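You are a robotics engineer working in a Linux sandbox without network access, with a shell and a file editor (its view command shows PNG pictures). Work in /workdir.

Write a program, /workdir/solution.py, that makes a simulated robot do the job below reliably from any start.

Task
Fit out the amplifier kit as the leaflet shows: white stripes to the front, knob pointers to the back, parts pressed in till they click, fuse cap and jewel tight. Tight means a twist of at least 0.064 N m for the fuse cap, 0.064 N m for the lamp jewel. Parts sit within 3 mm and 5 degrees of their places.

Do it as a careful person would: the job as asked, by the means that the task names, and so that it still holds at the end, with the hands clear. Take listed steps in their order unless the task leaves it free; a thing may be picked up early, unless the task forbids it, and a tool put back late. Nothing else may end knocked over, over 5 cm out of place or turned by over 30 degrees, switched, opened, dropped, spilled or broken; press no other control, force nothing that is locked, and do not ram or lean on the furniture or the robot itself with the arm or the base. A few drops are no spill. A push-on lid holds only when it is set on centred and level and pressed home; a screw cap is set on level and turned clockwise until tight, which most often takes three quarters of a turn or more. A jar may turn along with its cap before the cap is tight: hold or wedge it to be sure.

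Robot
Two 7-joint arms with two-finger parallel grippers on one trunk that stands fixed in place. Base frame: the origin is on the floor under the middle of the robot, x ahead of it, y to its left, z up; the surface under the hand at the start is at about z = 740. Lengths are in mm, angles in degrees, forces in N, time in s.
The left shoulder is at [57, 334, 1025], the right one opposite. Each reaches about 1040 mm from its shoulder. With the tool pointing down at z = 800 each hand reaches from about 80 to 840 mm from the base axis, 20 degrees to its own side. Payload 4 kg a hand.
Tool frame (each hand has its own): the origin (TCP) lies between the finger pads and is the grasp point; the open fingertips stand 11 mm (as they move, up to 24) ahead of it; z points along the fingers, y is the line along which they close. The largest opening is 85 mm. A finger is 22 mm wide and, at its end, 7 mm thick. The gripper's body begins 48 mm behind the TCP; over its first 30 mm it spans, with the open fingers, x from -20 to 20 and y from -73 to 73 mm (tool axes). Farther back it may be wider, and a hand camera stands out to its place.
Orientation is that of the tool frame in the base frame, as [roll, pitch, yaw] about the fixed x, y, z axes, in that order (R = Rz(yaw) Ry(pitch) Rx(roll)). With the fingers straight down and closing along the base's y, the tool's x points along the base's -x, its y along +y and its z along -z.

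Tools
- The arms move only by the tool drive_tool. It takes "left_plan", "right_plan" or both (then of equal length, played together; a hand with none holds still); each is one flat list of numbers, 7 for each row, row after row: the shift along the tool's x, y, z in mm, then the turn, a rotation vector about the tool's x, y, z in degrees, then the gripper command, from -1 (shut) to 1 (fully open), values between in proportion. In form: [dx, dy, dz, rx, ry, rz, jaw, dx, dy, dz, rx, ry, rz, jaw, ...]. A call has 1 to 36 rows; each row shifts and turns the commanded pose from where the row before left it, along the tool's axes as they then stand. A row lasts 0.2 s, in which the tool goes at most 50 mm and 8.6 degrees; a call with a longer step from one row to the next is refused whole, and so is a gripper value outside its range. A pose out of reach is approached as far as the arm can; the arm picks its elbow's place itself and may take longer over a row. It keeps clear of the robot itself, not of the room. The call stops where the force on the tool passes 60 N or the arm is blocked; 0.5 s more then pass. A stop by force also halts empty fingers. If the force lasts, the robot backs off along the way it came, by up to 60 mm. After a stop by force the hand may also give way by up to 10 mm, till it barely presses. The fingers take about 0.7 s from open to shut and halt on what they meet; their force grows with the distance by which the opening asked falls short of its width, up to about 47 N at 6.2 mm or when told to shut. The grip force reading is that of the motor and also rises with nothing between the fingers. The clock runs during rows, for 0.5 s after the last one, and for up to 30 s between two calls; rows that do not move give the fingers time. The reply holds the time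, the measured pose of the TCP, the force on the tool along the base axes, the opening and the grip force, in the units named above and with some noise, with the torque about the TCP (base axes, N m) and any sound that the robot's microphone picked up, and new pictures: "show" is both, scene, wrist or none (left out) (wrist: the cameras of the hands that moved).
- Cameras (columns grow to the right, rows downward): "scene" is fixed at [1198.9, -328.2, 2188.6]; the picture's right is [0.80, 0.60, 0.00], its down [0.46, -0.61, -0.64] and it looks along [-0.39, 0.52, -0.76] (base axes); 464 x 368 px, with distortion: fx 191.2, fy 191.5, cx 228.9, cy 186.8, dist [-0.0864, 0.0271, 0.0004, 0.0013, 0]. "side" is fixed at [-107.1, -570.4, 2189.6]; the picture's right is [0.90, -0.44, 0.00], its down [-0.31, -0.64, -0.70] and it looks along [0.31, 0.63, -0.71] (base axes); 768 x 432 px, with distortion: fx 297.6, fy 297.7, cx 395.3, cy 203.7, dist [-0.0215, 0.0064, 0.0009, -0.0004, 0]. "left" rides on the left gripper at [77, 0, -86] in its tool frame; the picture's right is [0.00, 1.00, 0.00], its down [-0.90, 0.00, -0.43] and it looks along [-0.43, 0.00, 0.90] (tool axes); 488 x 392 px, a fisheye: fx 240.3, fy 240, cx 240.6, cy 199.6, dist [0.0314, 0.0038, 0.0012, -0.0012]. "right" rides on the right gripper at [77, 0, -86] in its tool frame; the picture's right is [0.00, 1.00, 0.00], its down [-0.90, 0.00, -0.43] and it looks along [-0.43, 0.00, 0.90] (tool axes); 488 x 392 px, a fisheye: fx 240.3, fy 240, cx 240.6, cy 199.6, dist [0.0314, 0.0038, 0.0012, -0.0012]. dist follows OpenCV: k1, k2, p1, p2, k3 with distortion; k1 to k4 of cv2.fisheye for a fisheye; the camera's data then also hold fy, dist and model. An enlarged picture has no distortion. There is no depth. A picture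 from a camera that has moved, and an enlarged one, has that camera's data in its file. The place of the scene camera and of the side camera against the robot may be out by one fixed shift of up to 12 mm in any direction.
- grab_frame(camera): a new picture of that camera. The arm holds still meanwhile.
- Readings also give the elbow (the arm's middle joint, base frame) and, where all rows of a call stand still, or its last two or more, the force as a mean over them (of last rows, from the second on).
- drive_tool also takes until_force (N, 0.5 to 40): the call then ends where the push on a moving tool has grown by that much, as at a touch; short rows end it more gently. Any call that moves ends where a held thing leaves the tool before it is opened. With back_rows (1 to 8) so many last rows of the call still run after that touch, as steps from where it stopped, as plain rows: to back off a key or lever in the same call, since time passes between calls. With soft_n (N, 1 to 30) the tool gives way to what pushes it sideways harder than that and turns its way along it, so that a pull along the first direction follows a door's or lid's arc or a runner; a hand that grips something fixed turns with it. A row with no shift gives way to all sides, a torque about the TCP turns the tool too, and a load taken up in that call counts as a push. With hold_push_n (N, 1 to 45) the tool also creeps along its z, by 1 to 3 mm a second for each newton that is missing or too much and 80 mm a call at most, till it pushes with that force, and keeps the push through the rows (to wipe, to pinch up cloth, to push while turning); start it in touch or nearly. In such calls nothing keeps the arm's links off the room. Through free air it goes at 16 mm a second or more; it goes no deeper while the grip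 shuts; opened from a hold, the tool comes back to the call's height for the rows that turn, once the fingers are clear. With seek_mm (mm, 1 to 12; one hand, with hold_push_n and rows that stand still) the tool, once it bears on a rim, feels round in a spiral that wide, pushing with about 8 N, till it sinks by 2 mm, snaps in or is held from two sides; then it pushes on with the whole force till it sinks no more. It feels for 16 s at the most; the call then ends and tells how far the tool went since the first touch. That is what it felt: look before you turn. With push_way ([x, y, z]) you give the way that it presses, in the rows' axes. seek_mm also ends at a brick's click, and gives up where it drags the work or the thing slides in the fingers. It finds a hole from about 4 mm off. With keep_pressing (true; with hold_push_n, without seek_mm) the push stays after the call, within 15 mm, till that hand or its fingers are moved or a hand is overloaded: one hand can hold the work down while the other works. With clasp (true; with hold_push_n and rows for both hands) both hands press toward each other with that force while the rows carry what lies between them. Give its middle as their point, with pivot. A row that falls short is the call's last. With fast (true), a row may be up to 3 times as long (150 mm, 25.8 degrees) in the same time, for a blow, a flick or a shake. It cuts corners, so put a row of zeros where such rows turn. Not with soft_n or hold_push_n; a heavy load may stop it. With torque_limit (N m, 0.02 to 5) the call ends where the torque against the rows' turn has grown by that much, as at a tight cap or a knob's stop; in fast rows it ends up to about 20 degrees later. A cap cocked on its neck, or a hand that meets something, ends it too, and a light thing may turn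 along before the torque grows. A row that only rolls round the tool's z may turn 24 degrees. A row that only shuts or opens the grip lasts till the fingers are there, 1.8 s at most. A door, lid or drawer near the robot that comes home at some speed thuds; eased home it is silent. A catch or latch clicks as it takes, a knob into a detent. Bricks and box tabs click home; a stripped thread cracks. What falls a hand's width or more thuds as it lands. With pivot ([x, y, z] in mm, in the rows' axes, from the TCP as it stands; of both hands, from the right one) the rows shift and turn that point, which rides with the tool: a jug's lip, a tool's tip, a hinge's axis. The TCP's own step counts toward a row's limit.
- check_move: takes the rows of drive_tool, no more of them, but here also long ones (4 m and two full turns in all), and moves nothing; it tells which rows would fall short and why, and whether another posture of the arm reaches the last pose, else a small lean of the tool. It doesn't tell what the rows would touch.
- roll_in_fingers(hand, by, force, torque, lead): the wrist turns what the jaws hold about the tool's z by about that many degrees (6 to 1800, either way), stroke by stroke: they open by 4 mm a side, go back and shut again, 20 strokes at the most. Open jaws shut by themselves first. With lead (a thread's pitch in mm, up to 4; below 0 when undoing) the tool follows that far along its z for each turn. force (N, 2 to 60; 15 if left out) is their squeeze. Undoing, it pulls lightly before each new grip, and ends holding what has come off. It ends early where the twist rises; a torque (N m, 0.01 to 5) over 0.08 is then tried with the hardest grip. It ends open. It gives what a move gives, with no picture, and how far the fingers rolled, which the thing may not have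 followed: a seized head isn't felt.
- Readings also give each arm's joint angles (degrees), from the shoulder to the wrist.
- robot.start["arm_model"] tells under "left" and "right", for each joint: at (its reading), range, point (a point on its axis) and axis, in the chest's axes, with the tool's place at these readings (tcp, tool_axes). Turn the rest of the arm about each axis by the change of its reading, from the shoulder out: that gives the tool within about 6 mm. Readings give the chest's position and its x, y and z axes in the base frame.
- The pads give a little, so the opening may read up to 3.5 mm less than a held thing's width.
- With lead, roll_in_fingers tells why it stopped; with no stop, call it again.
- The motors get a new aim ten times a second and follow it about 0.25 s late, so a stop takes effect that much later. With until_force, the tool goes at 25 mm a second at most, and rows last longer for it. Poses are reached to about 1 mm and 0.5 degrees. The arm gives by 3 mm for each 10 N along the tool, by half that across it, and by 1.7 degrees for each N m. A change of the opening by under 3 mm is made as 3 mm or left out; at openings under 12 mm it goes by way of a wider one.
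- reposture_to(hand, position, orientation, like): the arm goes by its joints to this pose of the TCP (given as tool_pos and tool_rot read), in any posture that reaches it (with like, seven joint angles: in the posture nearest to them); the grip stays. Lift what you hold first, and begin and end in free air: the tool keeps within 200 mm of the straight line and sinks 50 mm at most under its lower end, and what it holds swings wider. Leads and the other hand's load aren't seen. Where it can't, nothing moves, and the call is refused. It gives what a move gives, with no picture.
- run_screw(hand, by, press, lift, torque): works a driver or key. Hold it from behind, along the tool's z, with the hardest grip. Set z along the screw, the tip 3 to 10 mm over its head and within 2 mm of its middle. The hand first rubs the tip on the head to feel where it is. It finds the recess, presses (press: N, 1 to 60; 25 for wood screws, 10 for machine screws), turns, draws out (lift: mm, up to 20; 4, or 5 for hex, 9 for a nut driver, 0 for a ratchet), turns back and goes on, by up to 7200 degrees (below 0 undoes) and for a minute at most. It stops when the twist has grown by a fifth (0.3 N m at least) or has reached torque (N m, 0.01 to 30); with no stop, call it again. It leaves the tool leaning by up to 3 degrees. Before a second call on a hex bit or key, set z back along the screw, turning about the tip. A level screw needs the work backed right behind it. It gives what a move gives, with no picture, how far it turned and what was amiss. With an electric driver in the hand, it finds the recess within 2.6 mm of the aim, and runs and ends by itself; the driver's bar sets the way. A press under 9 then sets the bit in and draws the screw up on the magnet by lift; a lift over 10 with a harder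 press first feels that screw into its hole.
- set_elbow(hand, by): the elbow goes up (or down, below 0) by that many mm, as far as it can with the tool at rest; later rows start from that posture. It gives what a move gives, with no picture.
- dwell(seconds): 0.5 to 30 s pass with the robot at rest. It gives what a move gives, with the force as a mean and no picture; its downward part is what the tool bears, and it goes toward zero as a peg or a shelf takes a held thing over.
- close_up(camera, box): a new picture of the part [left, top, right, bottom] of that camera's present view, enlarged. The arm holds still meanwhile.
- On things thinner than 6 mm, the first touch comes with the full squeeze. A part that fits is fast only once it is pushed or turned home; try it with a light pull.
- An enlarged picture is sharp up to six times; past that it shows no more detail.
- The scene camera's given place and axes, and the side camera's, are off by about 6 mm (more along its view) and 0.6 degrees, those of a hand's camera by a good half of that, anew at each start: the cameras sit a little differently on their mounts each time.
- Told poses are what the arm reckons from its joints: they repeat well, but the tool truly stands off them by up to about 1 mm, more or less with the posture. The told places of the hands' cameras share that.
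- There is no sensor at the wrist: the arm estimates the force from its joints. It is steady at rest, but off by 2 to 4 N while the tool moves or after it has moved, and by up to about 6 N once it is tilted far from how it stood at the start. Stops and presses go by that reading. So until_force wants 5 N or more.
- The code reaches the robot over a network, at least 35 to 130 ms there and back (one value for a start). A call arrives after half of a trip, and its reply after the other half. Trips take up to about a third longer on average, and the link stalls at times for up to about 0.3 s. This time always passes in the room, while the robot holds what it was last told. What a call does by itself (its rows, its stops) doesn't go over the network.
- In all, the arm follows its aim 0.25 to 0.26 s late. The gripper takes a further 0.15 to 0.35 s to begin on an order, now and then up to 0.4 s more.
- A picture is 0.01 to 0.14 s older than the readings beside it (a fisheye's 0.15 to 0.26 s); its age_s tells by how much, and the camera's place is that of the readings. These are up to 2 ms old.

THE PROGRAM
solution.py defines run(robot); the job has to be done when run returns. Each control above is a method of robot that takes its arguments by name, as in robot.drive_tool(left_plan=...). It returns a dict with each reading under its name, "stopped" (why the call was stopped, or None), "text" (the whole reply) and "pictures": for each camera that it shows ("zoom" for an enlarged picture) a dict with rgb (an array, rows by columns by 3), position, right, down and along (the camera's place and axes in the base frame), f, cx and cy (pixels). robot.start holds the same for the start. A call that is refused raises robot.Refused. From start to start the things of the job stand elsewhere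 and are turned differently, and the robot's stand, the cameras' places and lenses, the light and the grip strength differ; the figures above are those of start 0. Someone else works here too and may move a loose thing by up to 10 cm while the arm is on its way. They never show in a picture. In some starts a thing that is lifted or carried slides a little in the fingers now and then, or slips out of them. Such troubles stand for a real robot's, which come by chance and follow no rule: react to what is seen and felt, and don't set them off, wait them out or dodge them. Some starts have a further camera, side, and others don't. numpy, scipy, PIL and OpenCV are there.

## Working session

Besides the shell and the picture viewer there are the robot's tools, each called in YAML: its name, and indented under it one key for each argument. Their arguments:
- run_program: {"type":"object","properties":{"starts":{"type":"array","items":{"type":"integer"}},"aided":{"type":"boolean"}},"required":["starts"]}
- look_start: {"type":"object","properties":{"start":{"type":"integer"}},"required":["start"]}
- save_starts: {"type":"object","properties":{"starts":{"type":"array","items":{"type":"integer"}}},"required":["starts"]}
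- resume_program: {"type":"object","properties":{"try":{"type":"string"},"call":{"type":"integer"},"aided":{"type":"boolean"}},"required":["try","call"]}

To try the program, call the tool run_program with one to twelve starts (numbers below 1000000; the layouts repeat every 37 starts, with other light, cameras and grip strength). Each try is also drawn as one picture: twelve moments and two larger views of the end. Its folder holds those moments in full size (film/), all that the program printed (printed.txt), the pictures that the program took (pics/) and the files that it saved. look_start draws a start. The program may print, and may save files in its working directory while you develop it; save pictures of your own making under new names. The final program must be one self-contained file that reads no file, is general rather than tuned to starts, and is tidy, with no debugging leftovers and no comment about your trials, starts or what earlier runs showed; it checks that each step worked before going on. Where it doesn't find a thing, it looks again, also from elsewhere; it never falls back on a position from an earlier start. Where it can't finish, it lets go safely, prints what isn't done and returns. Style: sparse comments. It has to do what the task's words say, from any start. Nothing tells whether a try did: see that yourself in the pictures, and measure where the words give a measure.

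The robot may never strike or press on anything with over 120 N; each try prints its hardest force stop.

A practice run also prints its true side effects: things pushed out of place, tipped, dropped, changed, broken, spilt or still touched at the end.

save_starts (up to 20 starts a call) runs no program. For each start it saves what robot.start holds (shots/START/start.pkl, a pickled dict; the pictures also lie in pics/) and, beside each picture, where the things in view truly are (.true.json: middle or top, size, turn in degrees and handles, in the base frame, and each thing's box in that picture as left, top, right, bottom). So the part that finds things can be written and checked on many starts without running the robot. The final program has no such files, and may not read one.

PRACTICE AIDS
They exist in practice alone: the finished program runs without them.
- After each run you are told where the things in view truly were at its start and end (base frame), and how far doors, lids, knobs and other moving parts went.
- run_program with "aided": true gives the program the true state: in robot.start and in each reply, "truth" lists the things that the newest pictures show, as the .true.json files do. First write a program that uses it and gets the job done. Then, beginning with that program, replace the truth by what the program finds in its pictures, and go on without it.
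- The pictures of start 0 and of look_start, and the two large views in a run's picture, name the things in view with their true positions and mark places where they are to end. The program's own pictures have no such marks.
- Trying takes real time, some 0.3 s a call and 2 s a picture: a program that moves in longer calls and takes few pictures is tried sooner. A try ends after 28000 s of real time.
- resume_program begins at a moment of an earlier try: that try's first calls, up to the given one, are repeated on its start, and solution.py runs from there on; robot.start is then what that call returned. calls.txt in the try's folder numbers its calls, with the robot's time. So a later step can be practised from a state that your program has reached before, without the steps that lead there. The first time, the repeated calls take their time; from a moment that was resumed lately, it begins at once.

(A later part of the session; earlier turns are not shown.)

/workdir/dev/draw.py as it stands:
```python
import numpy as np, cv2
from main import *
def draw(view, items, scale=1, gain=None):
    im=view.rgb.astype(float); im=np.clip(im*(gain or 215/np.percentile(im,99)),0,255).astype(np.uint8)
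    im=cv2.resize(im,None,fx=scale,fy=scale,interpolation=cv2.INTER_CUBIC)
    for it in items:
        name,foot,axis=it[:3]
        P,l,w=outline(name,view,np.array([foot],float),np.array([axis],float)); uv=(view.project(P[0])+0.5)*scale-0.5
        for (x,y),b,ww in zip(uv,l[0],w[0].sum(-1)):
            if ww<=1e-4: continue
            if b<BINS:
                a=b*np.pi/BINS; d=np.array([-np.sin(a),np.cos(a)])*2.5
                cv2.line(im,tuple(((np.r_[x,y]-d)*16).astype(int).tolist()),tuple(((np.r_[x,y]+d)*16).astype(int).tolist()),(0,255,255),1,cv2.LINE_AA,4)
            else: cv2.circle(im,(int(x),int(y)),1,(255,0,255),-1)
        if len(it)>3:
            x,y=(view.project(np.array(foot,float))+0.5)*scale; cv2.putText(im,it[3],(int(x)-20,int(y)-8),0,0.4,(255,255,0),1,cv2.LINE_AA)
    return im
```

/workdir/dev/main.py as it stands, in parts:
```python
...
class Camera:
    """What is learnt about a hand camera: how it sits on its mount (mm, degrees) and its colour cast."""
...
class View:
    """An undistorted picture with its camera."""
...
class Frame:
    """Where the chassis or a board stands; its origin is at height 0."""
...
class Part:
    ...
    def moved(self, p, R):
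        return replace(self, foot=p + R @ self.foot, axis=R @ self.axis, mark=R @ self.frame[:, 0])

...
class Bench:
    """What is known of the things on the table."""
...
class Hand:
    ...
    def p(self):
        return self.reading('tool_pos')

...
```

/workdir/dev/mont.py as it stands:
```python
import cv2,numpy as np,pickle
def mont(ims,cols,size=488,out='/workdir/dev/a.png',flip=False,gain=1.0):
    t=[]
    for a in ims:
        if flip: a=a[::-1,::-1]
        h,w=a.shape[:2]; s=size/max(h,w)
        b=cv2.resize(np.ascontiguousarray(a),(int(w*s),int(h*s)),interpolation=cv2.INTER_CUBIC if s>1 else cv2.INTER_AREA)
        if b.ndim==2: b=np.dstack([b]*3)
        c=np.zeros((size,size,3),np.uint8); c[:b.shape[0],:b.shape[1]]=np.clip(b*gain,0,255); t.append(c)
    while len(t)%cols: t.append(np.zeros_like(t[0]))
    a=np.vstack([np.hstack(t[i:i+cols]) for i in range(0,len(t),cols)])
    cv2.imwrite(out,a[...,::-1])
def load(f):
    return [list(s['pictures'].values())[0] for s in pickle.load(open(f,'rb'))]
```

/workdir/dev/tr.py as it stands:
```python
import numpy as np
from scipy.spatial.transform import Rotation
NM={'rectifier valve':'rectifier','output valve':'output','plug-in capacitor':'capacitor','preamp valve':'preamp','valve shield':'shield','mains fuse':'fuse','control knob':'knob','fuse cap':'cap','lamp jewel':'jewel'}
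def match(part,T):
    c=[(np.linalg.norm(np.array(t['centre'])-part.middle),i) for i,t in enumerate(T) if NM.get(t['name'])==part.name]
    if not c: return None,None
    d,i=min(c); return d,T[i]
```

```bash
cd /workdir; ls runs/026_start0/pics | wc -l; du -sh runs/026_*; df -h /workdir | tail -1; cut -c1-200 runs/026_start0/log.txt | grep -v stroke | grep -v "   drive" | head -150
```

```text
332
46M	runs/026_start0
52M	runs/026_start16
70M	runs/026_start18
58M	runs/026_start22
86M	runs/026_start23
77M	runs/026_start3
70M	runs/026_start30
93M	runs/026_start4
72M	runs/026_start6
82M	runs/026_start7
/dev/vda        252G  2.7G   79G   4% /
 129  197.2  search ['capacitor', 'preamp'] 16
 139  234.6  examine capacitor 1.31->1.35 [660.8 479.  777. ] [0. 0. 1.] err [0.8 0.  0. ] tilt 0/0
 145  240.4  examine preamp 0.77->1.60 [567.2 530.9 753.2] [-0.99  0.14  0.05] err [-0.8  0.9 -0.8] tilt 92/87
 145  240.4 survey [558.  22.]-90 [647. 347.]4 [ 647. -296.]1 missing [] fus:1.41 out:1.15 out:1.08 pre:1.07 rec:1.01 cap:0.99 pre:0.99 pre:0.98 shi:1.26 shi:1.20 cap:1.14 kno:1.12 kno:1.06 jew:1.06 k
 145  240.4 LEG ('rectifier', -72, 64) L [ 0. 20.] spin 0.0 cost 1 home
 151  248.3   reach rectifier 1.41 moved [ 0.8 -0.8  0. ] err [ 0.3 -0.8  0.5] tilt 0/0 dyaw -0
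 156  254.5   took w 42.4 off 0.5 err [ 0.3 -0.2  0.1] tilt 1/0 dyaw -0
 162  262.3   hold w 42.4 True slide -0.7 was err [-0.7 -0.3 -0.3] tilt 1/0 dyaw -0 | now err [-0.7 -0.3  0.4] tilt 1/0 dyaw -1
 163  262.3   aim [ 0.92 -0.36]
 168  270.3   set_in True off [ 0.5 -0.6  0.8]
 169  270.3   hold w 42.4 True slide -0.2 was err [-0.  -0.2  0.4] tilt 1/0 dyaw -1 | now err [-0.  -0.2  0.6] tilt 1/0 dyaw 0
 177  280.8   put rectifier True err [-1.2 -0.2 -0.2] tilt 0/0 dyaw -0 357
 177  280.8 LEG ('output', 0, 64) L [ 0. 20.] spin 45.0 cost 1 home
 183  287.8   reach output 1.30 moved [-0.3 -0.8  0. ] err [ 1.  -0.9 -0.3] tilt 0/0 dyaw -0
 187  294.8   took w 36.5 off -2.5 err [-0.2  0.  -0. ] tilt 0/0 dyaw -0
 193  303.0   hold w 36.5 True slide -7.2 was err [ -1.    0.6 -16.5] tilt 0/0 dyaw 0 | now err [-1.   0.6 -9.3] tilt 0/0 dyaw 6
 194  303.0   aim [ 1.19 -0.14]
 201  327.2   hold w 36.5 False slide -7.0 was err [-0.9  0.2 -9.1] tilt 1/1 dyaw 6 | now err [-0.9  0.2 -2.1] tilt 1/1 dyaw 6
 201  327.2   set_in True off [0.  0.2 3.1]
 202  327.2   hold w 36.5 False slide -0.2 was err [-0.9  0.2 -2.1] tilt 1/1 dyaw 6 | now err [-0.9  0.2 -1.8] tilt 1/1 dyaw 6
 209  335.3   put output False err [-0.8 -0.2 -1. ] tilt 0/0 dyaw 7 440
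 215  342.1  mark output True 1 err [-0.8 -0.2 -1. ] tilt 0/0 dyaw 0
 221  348.9   reach output 0.97 moved [ 1.7 -0.1  0. ] err [ 0.8 -0.3 -1. ] tilt 0/0 dyaw 0
 227  358.1   took w 36.7 off -2.0 err [-1.1 -0.3  0.9] tilt 1/0 dyaw 0
 230  363.8 LEG ('output', 72, 64) L [ 4. 20.] spin 30.0 cost 3 home
 236  371.7   reach output 1.04 moved [-0.3 -0.4  0. ] err [ 0.5  1.  -0.3] tilt 0/0 dyaw 0
 242  381.0   took w 36.7 off -1.5 err [-1.1  0.4  0. ] tilt 0/0 dyaw 0
 247  389.1   hold w 36.7 True slide -1.0 was err [-0.9  0.5 -0.5] tilt 0/0 dyaw 0 | now err [-0.9  0.5  0.5] tilt 0/0 dyaw 4
 248  389.1   aim [ 1.18 -0.21]
 253  396.9   set_in True off [0.7 0.4 0.4]
 254  396.9   hold w 36.7 True slide 0.2 was err [-1.6  0.2  0.7] tilt 0/0 dyaw 3 | now err [-1.6  0.2  0.4] tilt 0/0 dyaw 4
 263  409.6   put output True err [-1.4 -0.2  0. ] tilt 0/0 dyaw 4 535
 263  409.6 LEG ('capacitor', -160, -8) L [ 0. 20.] spin 0.0 cost 1 home
 269  417.1   reach capacitor 0.98 moved [ 0.9 -0.6  0. ] err [ 1.5 -0.   0.5] tilt 0/0 dyaw -0
 275  425.5   took w 32.7 off -0.75 err [-0.9  0.3 -0.9] tilt 0/0 dyaw -0
 280  431.7   hold w 32.7 True slide -0.5 was err [-0.6  0.3 -0.5] tilt 1/0 dyaw -0 | now err [-0.6  0.3 -0. ] tilt 1/0 dyaw 2
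 281  431.7   aim [ 0.93 -0.42]
 286  439.5   set_in True off [ 0.2 -0.1  1. ]
 287  439.5   hold w 32.7 True slide -0.5 was err [-0.6 -0.1  0.2] tilt 0/0 dyaw 1 | now err [-0.6 -0.1  0.7] tilt 0/0 dyaw -0
 296  450.8   put capacitor True err [-0.5  0.4 -0.2] tilt 0/0 dyaw 1 583
 315  490.3  mark capacitor True 4 err [0.8 0.  0. ] tilt 0/0 dyaw -1
 315  490.3 LEG ('capacitor', 160, -8) L [ 0. 20.] spin 0.0 cost 2 home
 321  496.7   reach capacitor 1.45 moved [-2.1  1.   0. ] err [-1.3  1.   0. ] tilt 0/0 dyaw -1
 327  505.6   took w 32.7 off 1.5 err [-0.2 -0.2 -0. ] tilt 1/0 dyaw -2
 333  517.0   hold w 32.7 True slide -2.0 was err [-0.2 -0.2 -0.1] tilt 0/0 dyaw -5 | now err [-0.2 -0.2  1.9] tilt 0/0 dyaw 1
 334  517.0   aim [ 1.33 -0.38]
 339  525.0   set_in True off [ 0.7 -0.3 -0.6]
 340  525.0   hold w 32.7 True slide -0.7 was err [-0.8  0.   1.8] tilt 0/0 dyaw 0 | now err [-0.8  0.   2.5] tilt 0/0 dyaw -0
 349  537.8   put capacitor True err [-1.2  0.4 -0.2] tilt 0/0 dyaw 1 670
 349  537.8 LEG ('preamp', -90, -4) L [ 4.   16.27] spin 20.0 cost 3 home
 355  545.8   reach preamp 1.37 moved [ 0.  -0.9  0. ] err [ 0.4 -0.5  0.5] tilt 0/0 dyaw 0
 361  554.1   took w 26.7 off -1.25 err [-0.4  0.  -0.9] tilt 0/0 dyaw 0
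 367  561.5   hold w 26.7 True slide -0.2 was err [-1.  -0.4 -0.3] tilt 0/0 dyaw 4 | now err [-0.9 -0.4 -0.1] tilt 0/0 dyaw 1
 368  561.5   aim [ 0.94 -0.43]
 373  569.4   set_in True off [0.8 0.  1.3]
 374  569.4   hold w 26.7 True slide -1.0 was err [-0.6 -0.3 -0.1] tilt 0/0 dyaw 2 | now err [-0.5 -0.3  0.9] tilt 0/0 dyaw 0
 383  580.7   put preamp True err [-1.1  0.4 -0.2] tilt 0/0 dyaw 1 714
 383  580.7 LEG ('preamp', -30, -4) L [ 0. 17.] spin 35.0 cost 1 home
 389  588.1   reach preamp 1.04 moved [ 0.6 -0.1  0. ] err [0.8 0.7 0.5] tilt 0/0 dyaw 1
 395  596.3   took w 26.7 off -2.75 err [-0.9  0.2 -0.8] tilt 0/0 dyaw 1
 401  604.1   hold w 26.7 True slide -0.5 was err [-0.6 -0.1 -0.3] tilt 0/0 dyaw 1 | now err [-0.6 -0.1  0.2] tilt 0/0 dyaw 0
 402  604.1   aim [ 1.39 -0.37]
 407  611.9   set_in True off [0.4 0.6 1. ]
 408  611.9   hold w 26.7 True slide 0.5 was err [-1.6 -0.2  0.2] tilt 0/0 dyaw -0 | now err [-1.6 -0.2 -0.3] tilt 0/0 dyaw 1
 416  622.2   put preamp True err [-0.6  0.4 -0.2] tilt 0/0 dyaw 2 766
 416  622.2 LEG ('preamp', 30, -4) L [0. 9.] spin 340.0 cost 2 home
 423  635.9   reach preamp 1.09 moved [-2.1 -1.7  0. ] err [-0.9 -1.2  0.5] tilt 0/0 dyaw 5
 427  641.5   took w 26.7 off -1.5 err [-0.3 -0.1 -0.8] tilt 0/0 dyaw 5
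 434  657.2   hold w 26.7 True slide -1.0 was err [-0.3 -0.5 -0.6] tilt 0/0 dyaw 5 | now err [-0.3 -0.5  0.4] tilt 0/0 dyaw -1
 435  657.2   aim [ 0.94 -0.5 ]
 440  665.3   set_in True off [ 0.7 -0.   0.7]
 441  665.3   hold w 26.7 True slide -0.2 was err [-0.5 -0.   0.5] tilt 0/0 dyaw -1 | now err [-0.5 -0.   0.7] tilt 0/0 dyaw 0
 447  673.2   put preamp True err [-1.1  0.4 -0.2] tilt 0/0 dyaw -0 834
 447  673.2 LEG ('preamp', 90, -4) L [65.  5.] spin 0.0 cost 28 stop [586. 276. 745.] [0. 0. 1.]
 450  683.3   reach preamp 1.20 moved [-0.6  0.4  0. ] err [-1.4  1.3 -0.8] tilt 92/87
 456  691.2   took w 26.7 off -0.25 err [-1.5  0.5  0.1] tilt 92/88
 462  701.3   hold w 26.5 False slide -2.0 was err [-1.4 -0.2 -1.7] tilt 1/0 dyaw 99 | now err [ 0.4 -0.2 -0.9] tilt 1/0 dyaw 99
 466  707.6   set_in True off [ 0.8 -0.8 -0.7]
 470  711.4   put preamp False err [-0.9  1.4  0.5] tilt 0/0 885
 493  749.3  mark preamp True 4 err [-0.9  1.4  0.5] tilt 0/0 dyaw 0
 493  749.3 LEG ('preamp', 90, -4) L [ 0. 17.] spin 35.0 cost 1 home
 499  755.8   reach preamp 1.08 moved [ 0.5 -0.8  0. ] err [-0.5  0.6  0.5] tilt 0/0 dyaw 0
 505  764.1   took w 26.7 off -0.25 err [-0.6 -0.1 -0.7] tilt 0/0 dyaw 0
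 510  774.1   hold w 26.7 True slide -0.2 was err [ 0.7 -0.1 -0.7] tilt 0/0 dyaw 1 | now err [ 0.7 -0.1 -0.5] tilt 0/0 dyaw 1
 511  774.1   aim [ 1.33 -0.23]
 516  781.9   set_in True off [-0.2 -0.1  1.3]
 517  781.9   hold w 26.7 True slide -0.2 was err [ 0.4  0.4 -0.1] tilt 0/0 dyaw 1 | now err [0.4 0.4 0.2] tilt 0/0 dyaw 8
 526  793.8   put preamp True err [-0.6  0.4 -0.2] tilt 0/0 dyaw 8 987
 526  793.8 LEG ('shield', -90, -4) R [ 0. 20.] spin 20.0 cost 1 home
 538  816.9   reach shield 1.37 moved [0.9 0.3 0. ] err [-1.4 -0.8  0. ] tilt 0/0
 544  823.6   took w 36.5 off -0.25 err [-1.6 -0.3 -0.1] tilt 0/0
 550  834.6   hold w 36.5 False slide -0.7 was err [-0.2 -0.1 -0.4] tilt 0/0 | now err [-0.2 -0.1  0.4] tilt 0/0
 551  834.6   aim [ 0.44 -0.89]
 556  844.9   set_in True off [1. 1. 1.]
 565  857.5   put shield True err [-1.1  0.4  0. ] tilt 0/0 1076
 565  857.5 LEG ('shield', -30, -4) R [ 0. 20.] spin 320.0 cost 1 home
 572  870.3   reach shield 1.68 moved [0.8 0.8 0. ] err [-1.5  0.2  0. ] tilt 0/0
 578  878.5   took w 36.5 off -0.75 err [-1.3  0.3 -0.3] tilt 0/0
 584  889.5   hold w 36.5 False slide 0.2 was err [ 0.1 -0.4  0.1] tilt 0/0 | now err [ 0.1 -0.4 -0.2] tilt 0/0
 585  889.5   aim [-0.05 -1.24]
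 590  900.1   set_in True off [0.9 1.3 1.9]
 598  910.5   put shield True err [-0.6  0.4  0. ] tilt 0/0 1150
 598  910.5 LEG ('shield', 30, -4) R [ 0. 20.] spin 320.0 cost 1 home
 604  921.2   reach shield 1.71 moved [1.2 1.2 0. ] err [-1.2  0.7  0. ] tilt 0/0
 610  929.6   took w 36.5 off -0.75 err [-1.4  0.  -0.3] tilt 0/0
 614  938.2   hold w 36.5 False slide 0.5 was err [ 0.4  0.2 -0.1] tilt 0/0 | now err [ 0.4  0.2 -0.6] tilt 0/0
 615  938.2   aim [-0.03 -1.44]
 620  948.8   set_in True off [0.5 1.  2.3]
 628  958.9   put shield True err [-1.1  0.4  0. ] tilt 0/0 1214
 628  958.9 LEG ('shield', 90, -4) R [ 0. 20.] spin 320.0 cost 1 home
 634  969.5   reach shield 1.69 moved [1.2 0.5 0. ] err [-1.7  0.6  0. ] tilt 0/0
 640  977.8   took w 35.9 off -0.75 err [-0.8  0.3 -0.3] tilt 0/0
 646  988.8   hold w 35.9 False slide -3.5 was err [-0.  -0.6 -3.8] tilt 0/0 | now err [-0.  -0.6 -0.3] tilt 0/0
 647  988.8   aim [ 0.01 -1.33]
 653 1002.2   set_in True off [0.6 1.5 2.2]
 661 1012.6   put shield True err [-0.6  0.4  0. ] tilt 0/0 1289
 661 1012.6 LEG ('fuse', -162, -70) R [0. 9.] spin 15.0 cost 38 home
 667 1021.9   reach fuse 1.17 moved [0.  0.3 0. ] err [-1.9 -0.5 -0. ] tilt 0/0
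 673 1029.2   took w 5.9 off -0.25 err [-2.1 -0.6 -0.2] tilt 1/1
 679 1040.4   hold w 5.9 False slide -2.5 was err [-0.3 -0.3  0.1] tilt 1/0 | now err [-0.2 -0.3  2.6] tilt 1/0
 680 1040.4   aim [ 0.4  -1.04]
 685 1048.1   set_in True off [ 0.2  0.3 -2.4]
 691 1053.9   put fuse True err [-0.5  0.9  0. ] tilt 0/0 1338
 691 1053.9 LEG ('cap', -162, -70) R [ 0. 15.] spin 330.0 cost 1 home
 698 1066.8   reach cap 1.28 moved [0.5 0.6 0. ] no truth
 704 1074.6   took w 22.7 off -0.75 no truth
 711 1087.9   hold w 22.7 False slide -0.5 was no truth | now no truth
 712 1087.9   aim [ 0.38 -0.99]
 716 1097.2   set_in True off [ 0.2  0.8 -0.3]
 723 1104.3   put cap False no truth 1412
 732 1123.4   reach cap 1.00 moved [0.  0.6 0. ] no truth
 813 1274.8   screwed cap True no truth 1705
 813 1274.8 LEG ('jewel', 162, -70) R [0.  8.5] spin 270.0 cost 29 home
 821 1287.1   reach jewel 1.12 moved [ 0.1 -0.8  0. ] no truth
 825 1292.5   took w 24.0 off 0.0 no truth
 832 1305.9   hold w 24.0 False slide 0.5 was no truth | now no truth
 833 1305.9   aim [ 0.45 -0.87]
 839 1321.0   set_in True off [-1.   1.   1.1]
 843 1324.5   put jewel False no truth 1767
 855 1346.7   reach jewel 0.97 moved [0.7 0.9 0. ] no truth
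 951 1467.9   screwed jewel True no truth 1960
 951 1467.9 LEG ('knob', -90, -66) R [0. 9.] spin 0.0 cost 7 home
 963 1490.9   reach knob 1.20 moved [0.5 0.3 0. ] no truth
 969 1498.3   took w 19.7 off 0.0 no truth
 975 1506.7   hold w 19.7 True slide 0.0 was no truth | now no truth
 976 1506.7   aim [ 0.51 -1.14]
 981 1514.6   set_in True off [-0.4  1.   1.5]
 982 1514.6   hold w 19.7 True slide 0.7 was no truth | now no truth
 993 1530.5   put knob True no truth 2028
 993 1530.5 LEG ('knob', -30, -66) R [0. 9.] spin 35.0 cost 8 home
```

```bash
cd /workdir; ls runs/026_start0/pics | head -5; cat runs/026_start0/pics/$(ls runs/026_start0/pics | grep zoom.json | head -1); cat > dev/ev.py <<'EOF'
import sys, json, pickle, glob, time
sys.path.insert(0,'/workdir/dev')
from mont import *
from main import *
from draw import draw
from tr import *
from PIL import Image
np.set_printoptions(precision=2,suppress=True,linewidth=200)
def events(run):
    d=glob.glob(f'/workdir/runs/{run}')[0]; out=[]
    with open(d+'/events.pkl','rb') as f:
        while True:
            try: e=pickle.load(f)
            except Exception: break
            e['dir']=d; out.append(e)
    return out
def view(e,v=-1):
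    if isinstance(v,int): v=e['views'][v]
    b=f"{e['dir']}/pics/{v['call']:03d}_zoom"
    j=json.load(open(b+'.json')); pic={k:(np.array(x) if isinstance(x,list) else x) for k,x in j.items()}
    pic['rgb']=np.array(Image.open(b+'.png').convert('RGB'))
    c=Camera(); c.fix=v['fix']; c.cast=v['cast']
    w=View(pic,c); w.p,w.R,w.w,w.hand,w.call=v['p'],v['R'],v['w'],v['hand'],v['call']
    return w
def views(e): return [view(e,v) for v in e['views']]
def part(t): return Part(*t)
def bench(e):
    b=Bench(); b.chassis,b.block,b.tray,b.stand=[f and Frame(*f) for f in e['frames']]; b.back=e['back']; b.parts=[Part(*p) for p in e['parts']]
    return b
EOF
cd dev; python3 -c "
from ev import *
E=events('026_start0')
H=[e for e in E if e['kind']=='hold' and e['call'] in (162,193,247,254,280,333,510,517)]
ims=[]
for e in H:
    v=view(e); p=part(e['now']).moved(v.p,v.R)
    print(e['call'],p.name,v.rgb.shape,v.f)
    ims.append(draw(v,[]))
mont(ims,4,400)
"
```

```text
000_left.json
000_left.png
000_right.json
000_right.png
000_scene.json
{"position": [449.3, 497.6, 1095.9], "right": [0.8761, 0.4792, 0.0533], "down": [0.4536, -0.8566, 0.246], "along": [0.1635, -0.1914, -0.9678], "f": 311.0, "cx": 244.0, "cy": 386.8, "age_s": 0.174}Traceback (most recent call last):
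  File "<string>", line 7, in <module>
    v=view(e); p=part(e['now']).moved(v.p,v.R)
  File "/workdir/dev/ev.py", line 20, in view
    j=json.load(open(b+'.json')); pic={k:(np.array(x) if isinstance(x,list) else x) for k,x in j.items()}
                ~~~~^^^^^^^^^^^
FileNotFoundError: [Errno 2] No such file or directory: '/workdir/runs/026_start0/pics/162_zoom.json'
```

View /workdir/dev/a.png

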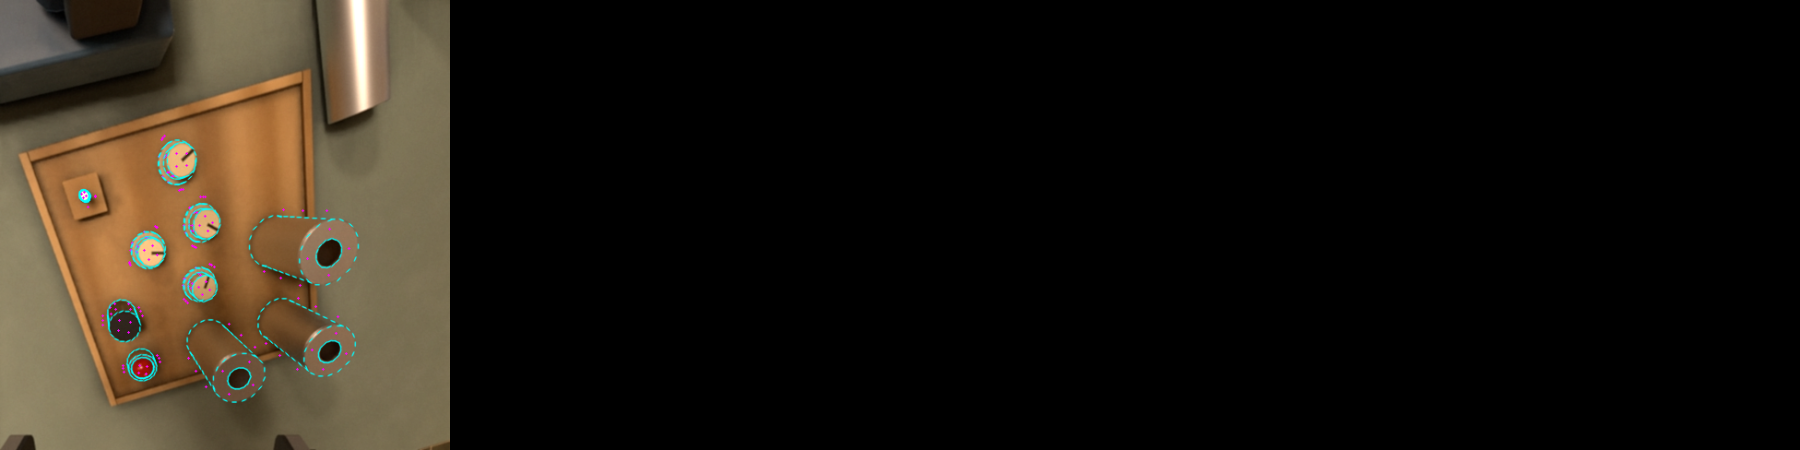

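```bash
cd /workdir; ls runs/026_start0/pics | grep png | tr '\n' ' ' | cut -c1-900; echo; sed -n 1,12p runs/026_start0/calls.txt | cut -c1-150; grep -c close_up runs/026_start0/calls.txt; ls runs/026_start0/pics | grep -c zoom.png; for s in 3 4 23; do grep -c close_up runs/026_start$s/calls.txt; ls runs/026_start$s/pics | grep -c zoom.png; done
```

```text
000_left.png 000_right.png 000_scene.png 000_side.png 017_zoom.png 020_zoom.png 027_zoom.png 034_zoom.png 038_zoom.png 045_zoom.png 058_zoom.png 065_zoom.png 072_zoom.png 076_zoom.png 079_zoom.png 086_zoom.png 096_zoom.png 1010_zoom.png 101_zoom.png 1022_zoom.png 1028_zoom.png 1034_zoom.png 1035_zoom.png 1041_zoom.png 1052_zoom.png 1056_zoom.png 1061_zoom.png 1065_zoom.png 1066_zoom.png 1072_zoom.png 1078_zoom.png 1084_zoom.png 108_zoom.png 1097_zoom.png 1103_zoom.png 1121_zoom.png 1127_zoom.png 1133_zoom.png 1134_zoom.png 1138_zoom.png 1148_zoom.png 1155_zoom.png 115_zoom.png 1161_zoom.png 1169_zoom.png 1170_zoom.png 1177_zoom.png 1185_zoom.png 118_zoom.png 132_zoom.png 137_zoom.png 140_zoom.png 147_zoom.png 153_zoom.png 160_zoom.png 164_zoom.png 168_zoom.png 171_zoom.png 177_zoom.png 183_zoom.png 189_zoom.png 190_zoom.png 197_zoom.png 206_zoom.png 212_zoom.png 217_zoom.png 223_zoom.png

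1 0.1 s check_move
2 7.9 s drive_tool
3 9.4 s drive_tool
4 10.6 s drive_tool
5 11.8 s drive_tool
6 13.0 s drive_tool
7 13.1 s check_move
8 20.8 s drive_tool
9 23.6 s drive_tool
10 24.8 s drive_tool
11 26.0 s drive_tool
12 27.2 s drive_tool
162
162
226
226
289
289
259
259
```

```bash
cd /workdir; grep close_up runs/026_start0/calls.txt | head -8 | awk '{print $1}' | tr '\n' ' '; tail -1 runs/026_start0/calls.txt; tail -2 runs/026_start0/log.txt; cd dev; python3 - <<'EOF'
import re
s=open('ev.py').read()
s=s.replace('''    b=f"{e['dir']}/pics/{v['call']:03d}_zoom"''','''    b=f"{e['dir']}/pics/{picmap(e['dir'])[v['call']]:03d}_zoom"''')
s=s.replace('def view(e','''@lru_cache(None)
def picmap(d):
    calls=[int(l.split()[0]) for l in open(d+'/calls.txt') if 'close_up' in l]
    pics=sorted(int(f.split('/')[-1].split('_')[0]) for f in glob.glob(d+'/pics/*_zoom.json'))
    return dict(zip(calls,pics))
def view(e''',1)
open('ev.py','w').write(s)
EOF
python3 -c "
from ev import *
E=events('026_start0')
print([v['call'] for v in E[0]['views']][:8])
H=[e for e in E if e['kind']=='hold' and e['call'] in (162,193,247,254,280,333,510,517)]
ims=[]
for e in H:
    v=view(e); p=part(e['now']).moved(v.p,v.R)
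    print(e['call'],p.name,v.rgb.shape,v.f)
    ims.append(draw(v,[]))
mont(ims,4,400)
"
```

```text
13 16 22 28 31 37 48 54 1129 1763.3 s drive_tool
1123 1749.6   put knob True no truth 2265
1129 1763.3 end 2274 cpu 61 MB 418
[48, 54, 60, 63, 66, 72, 79, 83]
162 rectifier (488, 488, 3) 368.9
193 output (488, 488, 3) 407.9
247 output (488, 488, 3) 411.2
254 output (488, 488, 3) 416.4
280 capacitor (488, 488, 3) 504.9
333 capacitor (488, 488, 3) 504.9
510 preamp (488, 488, 3) 516.6
517 preamp (488, 488, 3) 516.6
```

View /workdir/dev/a.png

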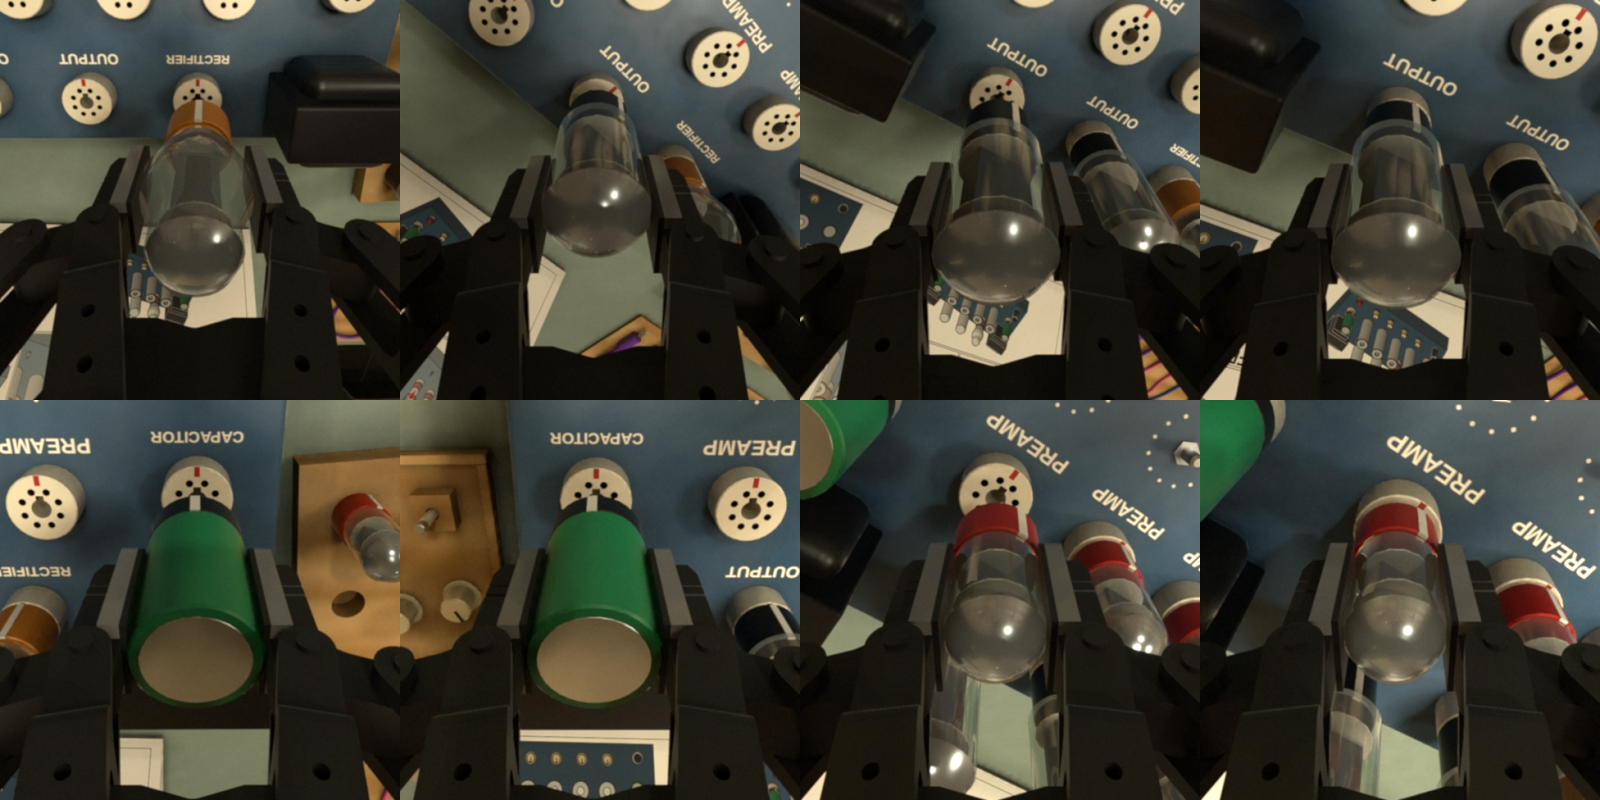

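```bash
cd /workdir; for s in 30 16 3 4 7 6 22 23 0 18; do echo "== $s $(grep survey runs/026_start$s/log.txt | cut -c13-330)"; grep -B200 TROUBLE runs/026_start$s/log.txt | awk '/LEG/{leg=$4} /TROUBLE/{$2="";$3=""; print leg,$0}' | awk '{c=$2; $2=""; if($0!=p){if(p)print f,p,"x"n; n=0; f=c} n++; p=$0} END{if(p)print f,p,"x"n}' | cut -c1-120; done
```

```text
== 30 survey [514.  -8.]-92 [598. 321.]2 [845. 477.]-0 missing [] pre:1.41 pre:1.33 out:1.17 cap:1.14 pre:1.13 rec:1.11 out:1.08 pre:1.08 cap:0.89 fus_L:1.21 jew:1.23 shi:1.64 shi:1.64 shi:1.57 cap:1.44 shi_L:0.62 kno:1.12 kno:0.81 kno:1.06 kno:1.09 back 970 602
702 ('shield',  it is not where it was x1
845 ('shield',  no grip reaches it x6
1244 ('knob',  the fingers closed to 25.9 mm x1
== 16 survey [546.  -8.]-90 [846. 476.]-0 [ 608. -355.]-0 missing [] fus:1.32 shi:1.34 shi:1.32 shi:1.32 kno:1.20 jew:1.18 kno:1.12 kno:1.03 kno:1.02 cap:1.01 shi:0.92 cap:1.30 pre:1.52 out:1.07 pre:1.43 out:0.88 cap:1.30 pre:1.39 pre:1.37 rec:1.14 back 971 472
== 3 survey [ 558. -122.]-79 [609. 214.]-0 [ 609. -455.]-0 missing [] fus:1.36 pre:1.22 out:1.16 cap:0.99 cap:0.98 out:0.98 rec:0.96 pre:0.95 pre:0.95 shi:1.23 shi:1.22 kno:1.14 kno:1.07 jew:1.07 kno:0.98 kno:0.97 shi:0.95 shi:0.89 cap_L:1.64 pre_L:1.41 back 740 310
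440 ('preamp',  no grip reaches it x1
777 ('cap',  it does not go in x1
813 ('cap',  it is not where it was x1
876 ('cap',  it does not go in x4
== 4 survey [512. -77.]-93 [608. 265.]-1 [839. 423.]-1 missing ['knob'] cap:1.21 pre:1.11 pre:0.97 out:0.97 pre:0.95 cap:0.94 rec:0.89 fus_L:1.13 out_L:1.11 jew:1.22 cap_L:0.87 pre_L:1.33 shi:1.36 shi:1.33 shi:1.38 shi_L:1.02 kno:0.90 kno:0.83 back 965 691
922 ('shield',  it is not where it was x6
1154 ('shield',  no grip reaches it x7
1753 ('knob',  the fingers met something on the way down x1
1860 ('knob',  the fingers closed to 26.0 mm x1
== 7 survey [ 621. -108.]142 [710. 214.]0 [ 706. -462.]-2 missing [] fus:1.58 pre:1.27 out:1.16 rec:1.06 cap:1.05 cap:1.04 out:1.02 pre:0.96 shi:1.26 shi:1.23 cap:1.22 jew:1.12 kno:1.08 kno:1.04 kno:0.93 kno:0.91 shi:0.77 pre_L:1.53 pre_L:1.40 shi_L:0.71 back 865 432
679 ('preamp',  it is not where it was x1
783 ('preamp',  no grip reaches it x1
980 ('shield',  it is not where it was x6
== 6 survey [ 551. -118.]79 [610. 213.]-1 [ 604. -455.]87 missing [] fus:1.57 pre:1.17 cap:1.16 pre:1.07 out:1.00 pre:0.87 rec:0.87 cap:0.75 shi:1.36 shi:1.32 shi:1.22 jew:1.15 cap:1.12 kno:1.11 kno:1.07 shi:1.06 kno:1.05 kno:0.94 out_L:1.28 pre_L:1.49 back 758 395
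295 ('output',  no grip reaches it x1
644 ('preamp',  no grip reaches it x6
1245 ('knob',  it does not go in x1
== 22 survey [687.  22.]-81 [709. 364.]-0 [ 712. -307.]0 missing [] fus:1.48 out:1.08 pre:1.07 out:1.04 cap:0.99 cap:0.99 rec:0.95 pre:0.94 shi:1.29 shi:1.28 shi:1.23 kno:1.12 jew:1.09 kno:1.08 shi:1.03 kno:0.98 kno:0.95 cap_L:1.54 pre_L:1.34 pre_L:1.38 back 843 349
522 ('preamp',  no grip reaches it x6
776 ('fuse',  no grip reaches it x6
== 23 survey [631. 150.]-3 [694. 421.]7 [ 729. -264.]1 missing [] out:1.43 pre:1.29 fus:1.26 pre:1.17 rec:1.11 pre:1.07 pre:1.04 cap:1.01 cap:0.98 shi:1.36 shi:1.25 shi:1.20 kno:1.13 jew:1.10 shi:1.10 kno:1.05 kno:1.01 kno:0.97 cap:0.77 out_L:0.97 back 873 320
240 ('output',  no grip reaches it x6
732 ('cap',  it is not where it was x1
847 ('cap',  it does not go in x4
1052 ('cap',  the left hand was stopped: stopped in row 4 (left hand): the held thing left the tool; the commanded pose 
1186 ('jewel',  the fingers closed to 0.0 mm x1
1337 ('jewel',  none is to be seen x1
1564 ('knob',  it is not where it was x1
== 0 survey [558.  22.]-90 [647. 347.]4 [ 647. -296.]1 missing [] fus:1.41 out:1.15 out:1.08 pre:1.07 rec:1.01 cap:0.99 pre:0.99 pre:0.98 shi:1.26 shi:1.20 cap:1.14 kno:1.12 kno:1.06 jew:1.06 kno:1.04 kno:0.99 shi:0.95 shi:0.87 cap:1.35 pre_L:1.60 back 779 302
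== 18 survey [579. 145.]173 [660. 414.]0 [ 664. -246.]6 missing [] pre:1.22 fus:1.20 out:1.17 rec:1.09 out:1.05 pre:1.03 cap:1.01 cap:0.98 shi:1.28 shi:1.16 cap:1.11 kno:1.06 kno:1.03 jew:1.03 kno:1.02 kno:0.97 shi:0.96 shi:0.90 pre_L:1.47 pre_L:1.55 back 814 290
515 ('preamp',  no grip reaches it x1
576 ('preamp',  the left hand falls short of its pose x1
627 ('preamp',  no grip reaches it x4
876 ('fuse',  it does not go in x1
948 ('fuse',  no grip reaches it x5
1058 ('cap',  it is not where it was x1
1294 ('jewel',  it is not where it was x1
1474 ('knob',  it is not where it was x4
```

```bash
cd /workdir/dev; python3 -c "
from ev import *
ims=[]
for s in (30,4,3,6,7,22,23,18):
    f=glob.glob(f'/workdir/runs/026_start{s}/pics/000_scene.png')[0]
    a=np.array(Image.open(f).convert('RGB')); print(s,a.shape)
    ims.append(a[60:300,110:350])
mont(ims,4,450)
"; ls ../runs/026_start3/film; cat ../runs/026_start3/printed.txt | cut -c1-200 | tail -5; ls ../shots | tr '\n' ' '
```

```text
30 (368, 464, 3)
4 (368, 464, 3)
3 (368, 464, 3)
6 (368, 464, 3)
7 (368, 464, 3)
22 (368, 464, 3)
23 (368, 464, 3)
18 (368, 464, 3)
00_0s.png
01_54s.png
02_113s.png
03_192s.png
04_320s.png
05_496s.png
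06_757s.png
07_941s.png
08_1162s.png
09_1450s.png
10_1804s.png
11_2188s.png
cap: it does not go in
cap: it does not go in
cap: it does not go in
cap: it does not go in
not done: [('cap', -162, -70)]
0 1 10 11 12 13 14 15 16 17 18 19 2 20 21 22 23 24 25 26 27 28 29 3 30 31 32 33 34 35 36 4 5 6 7 8 9 
```

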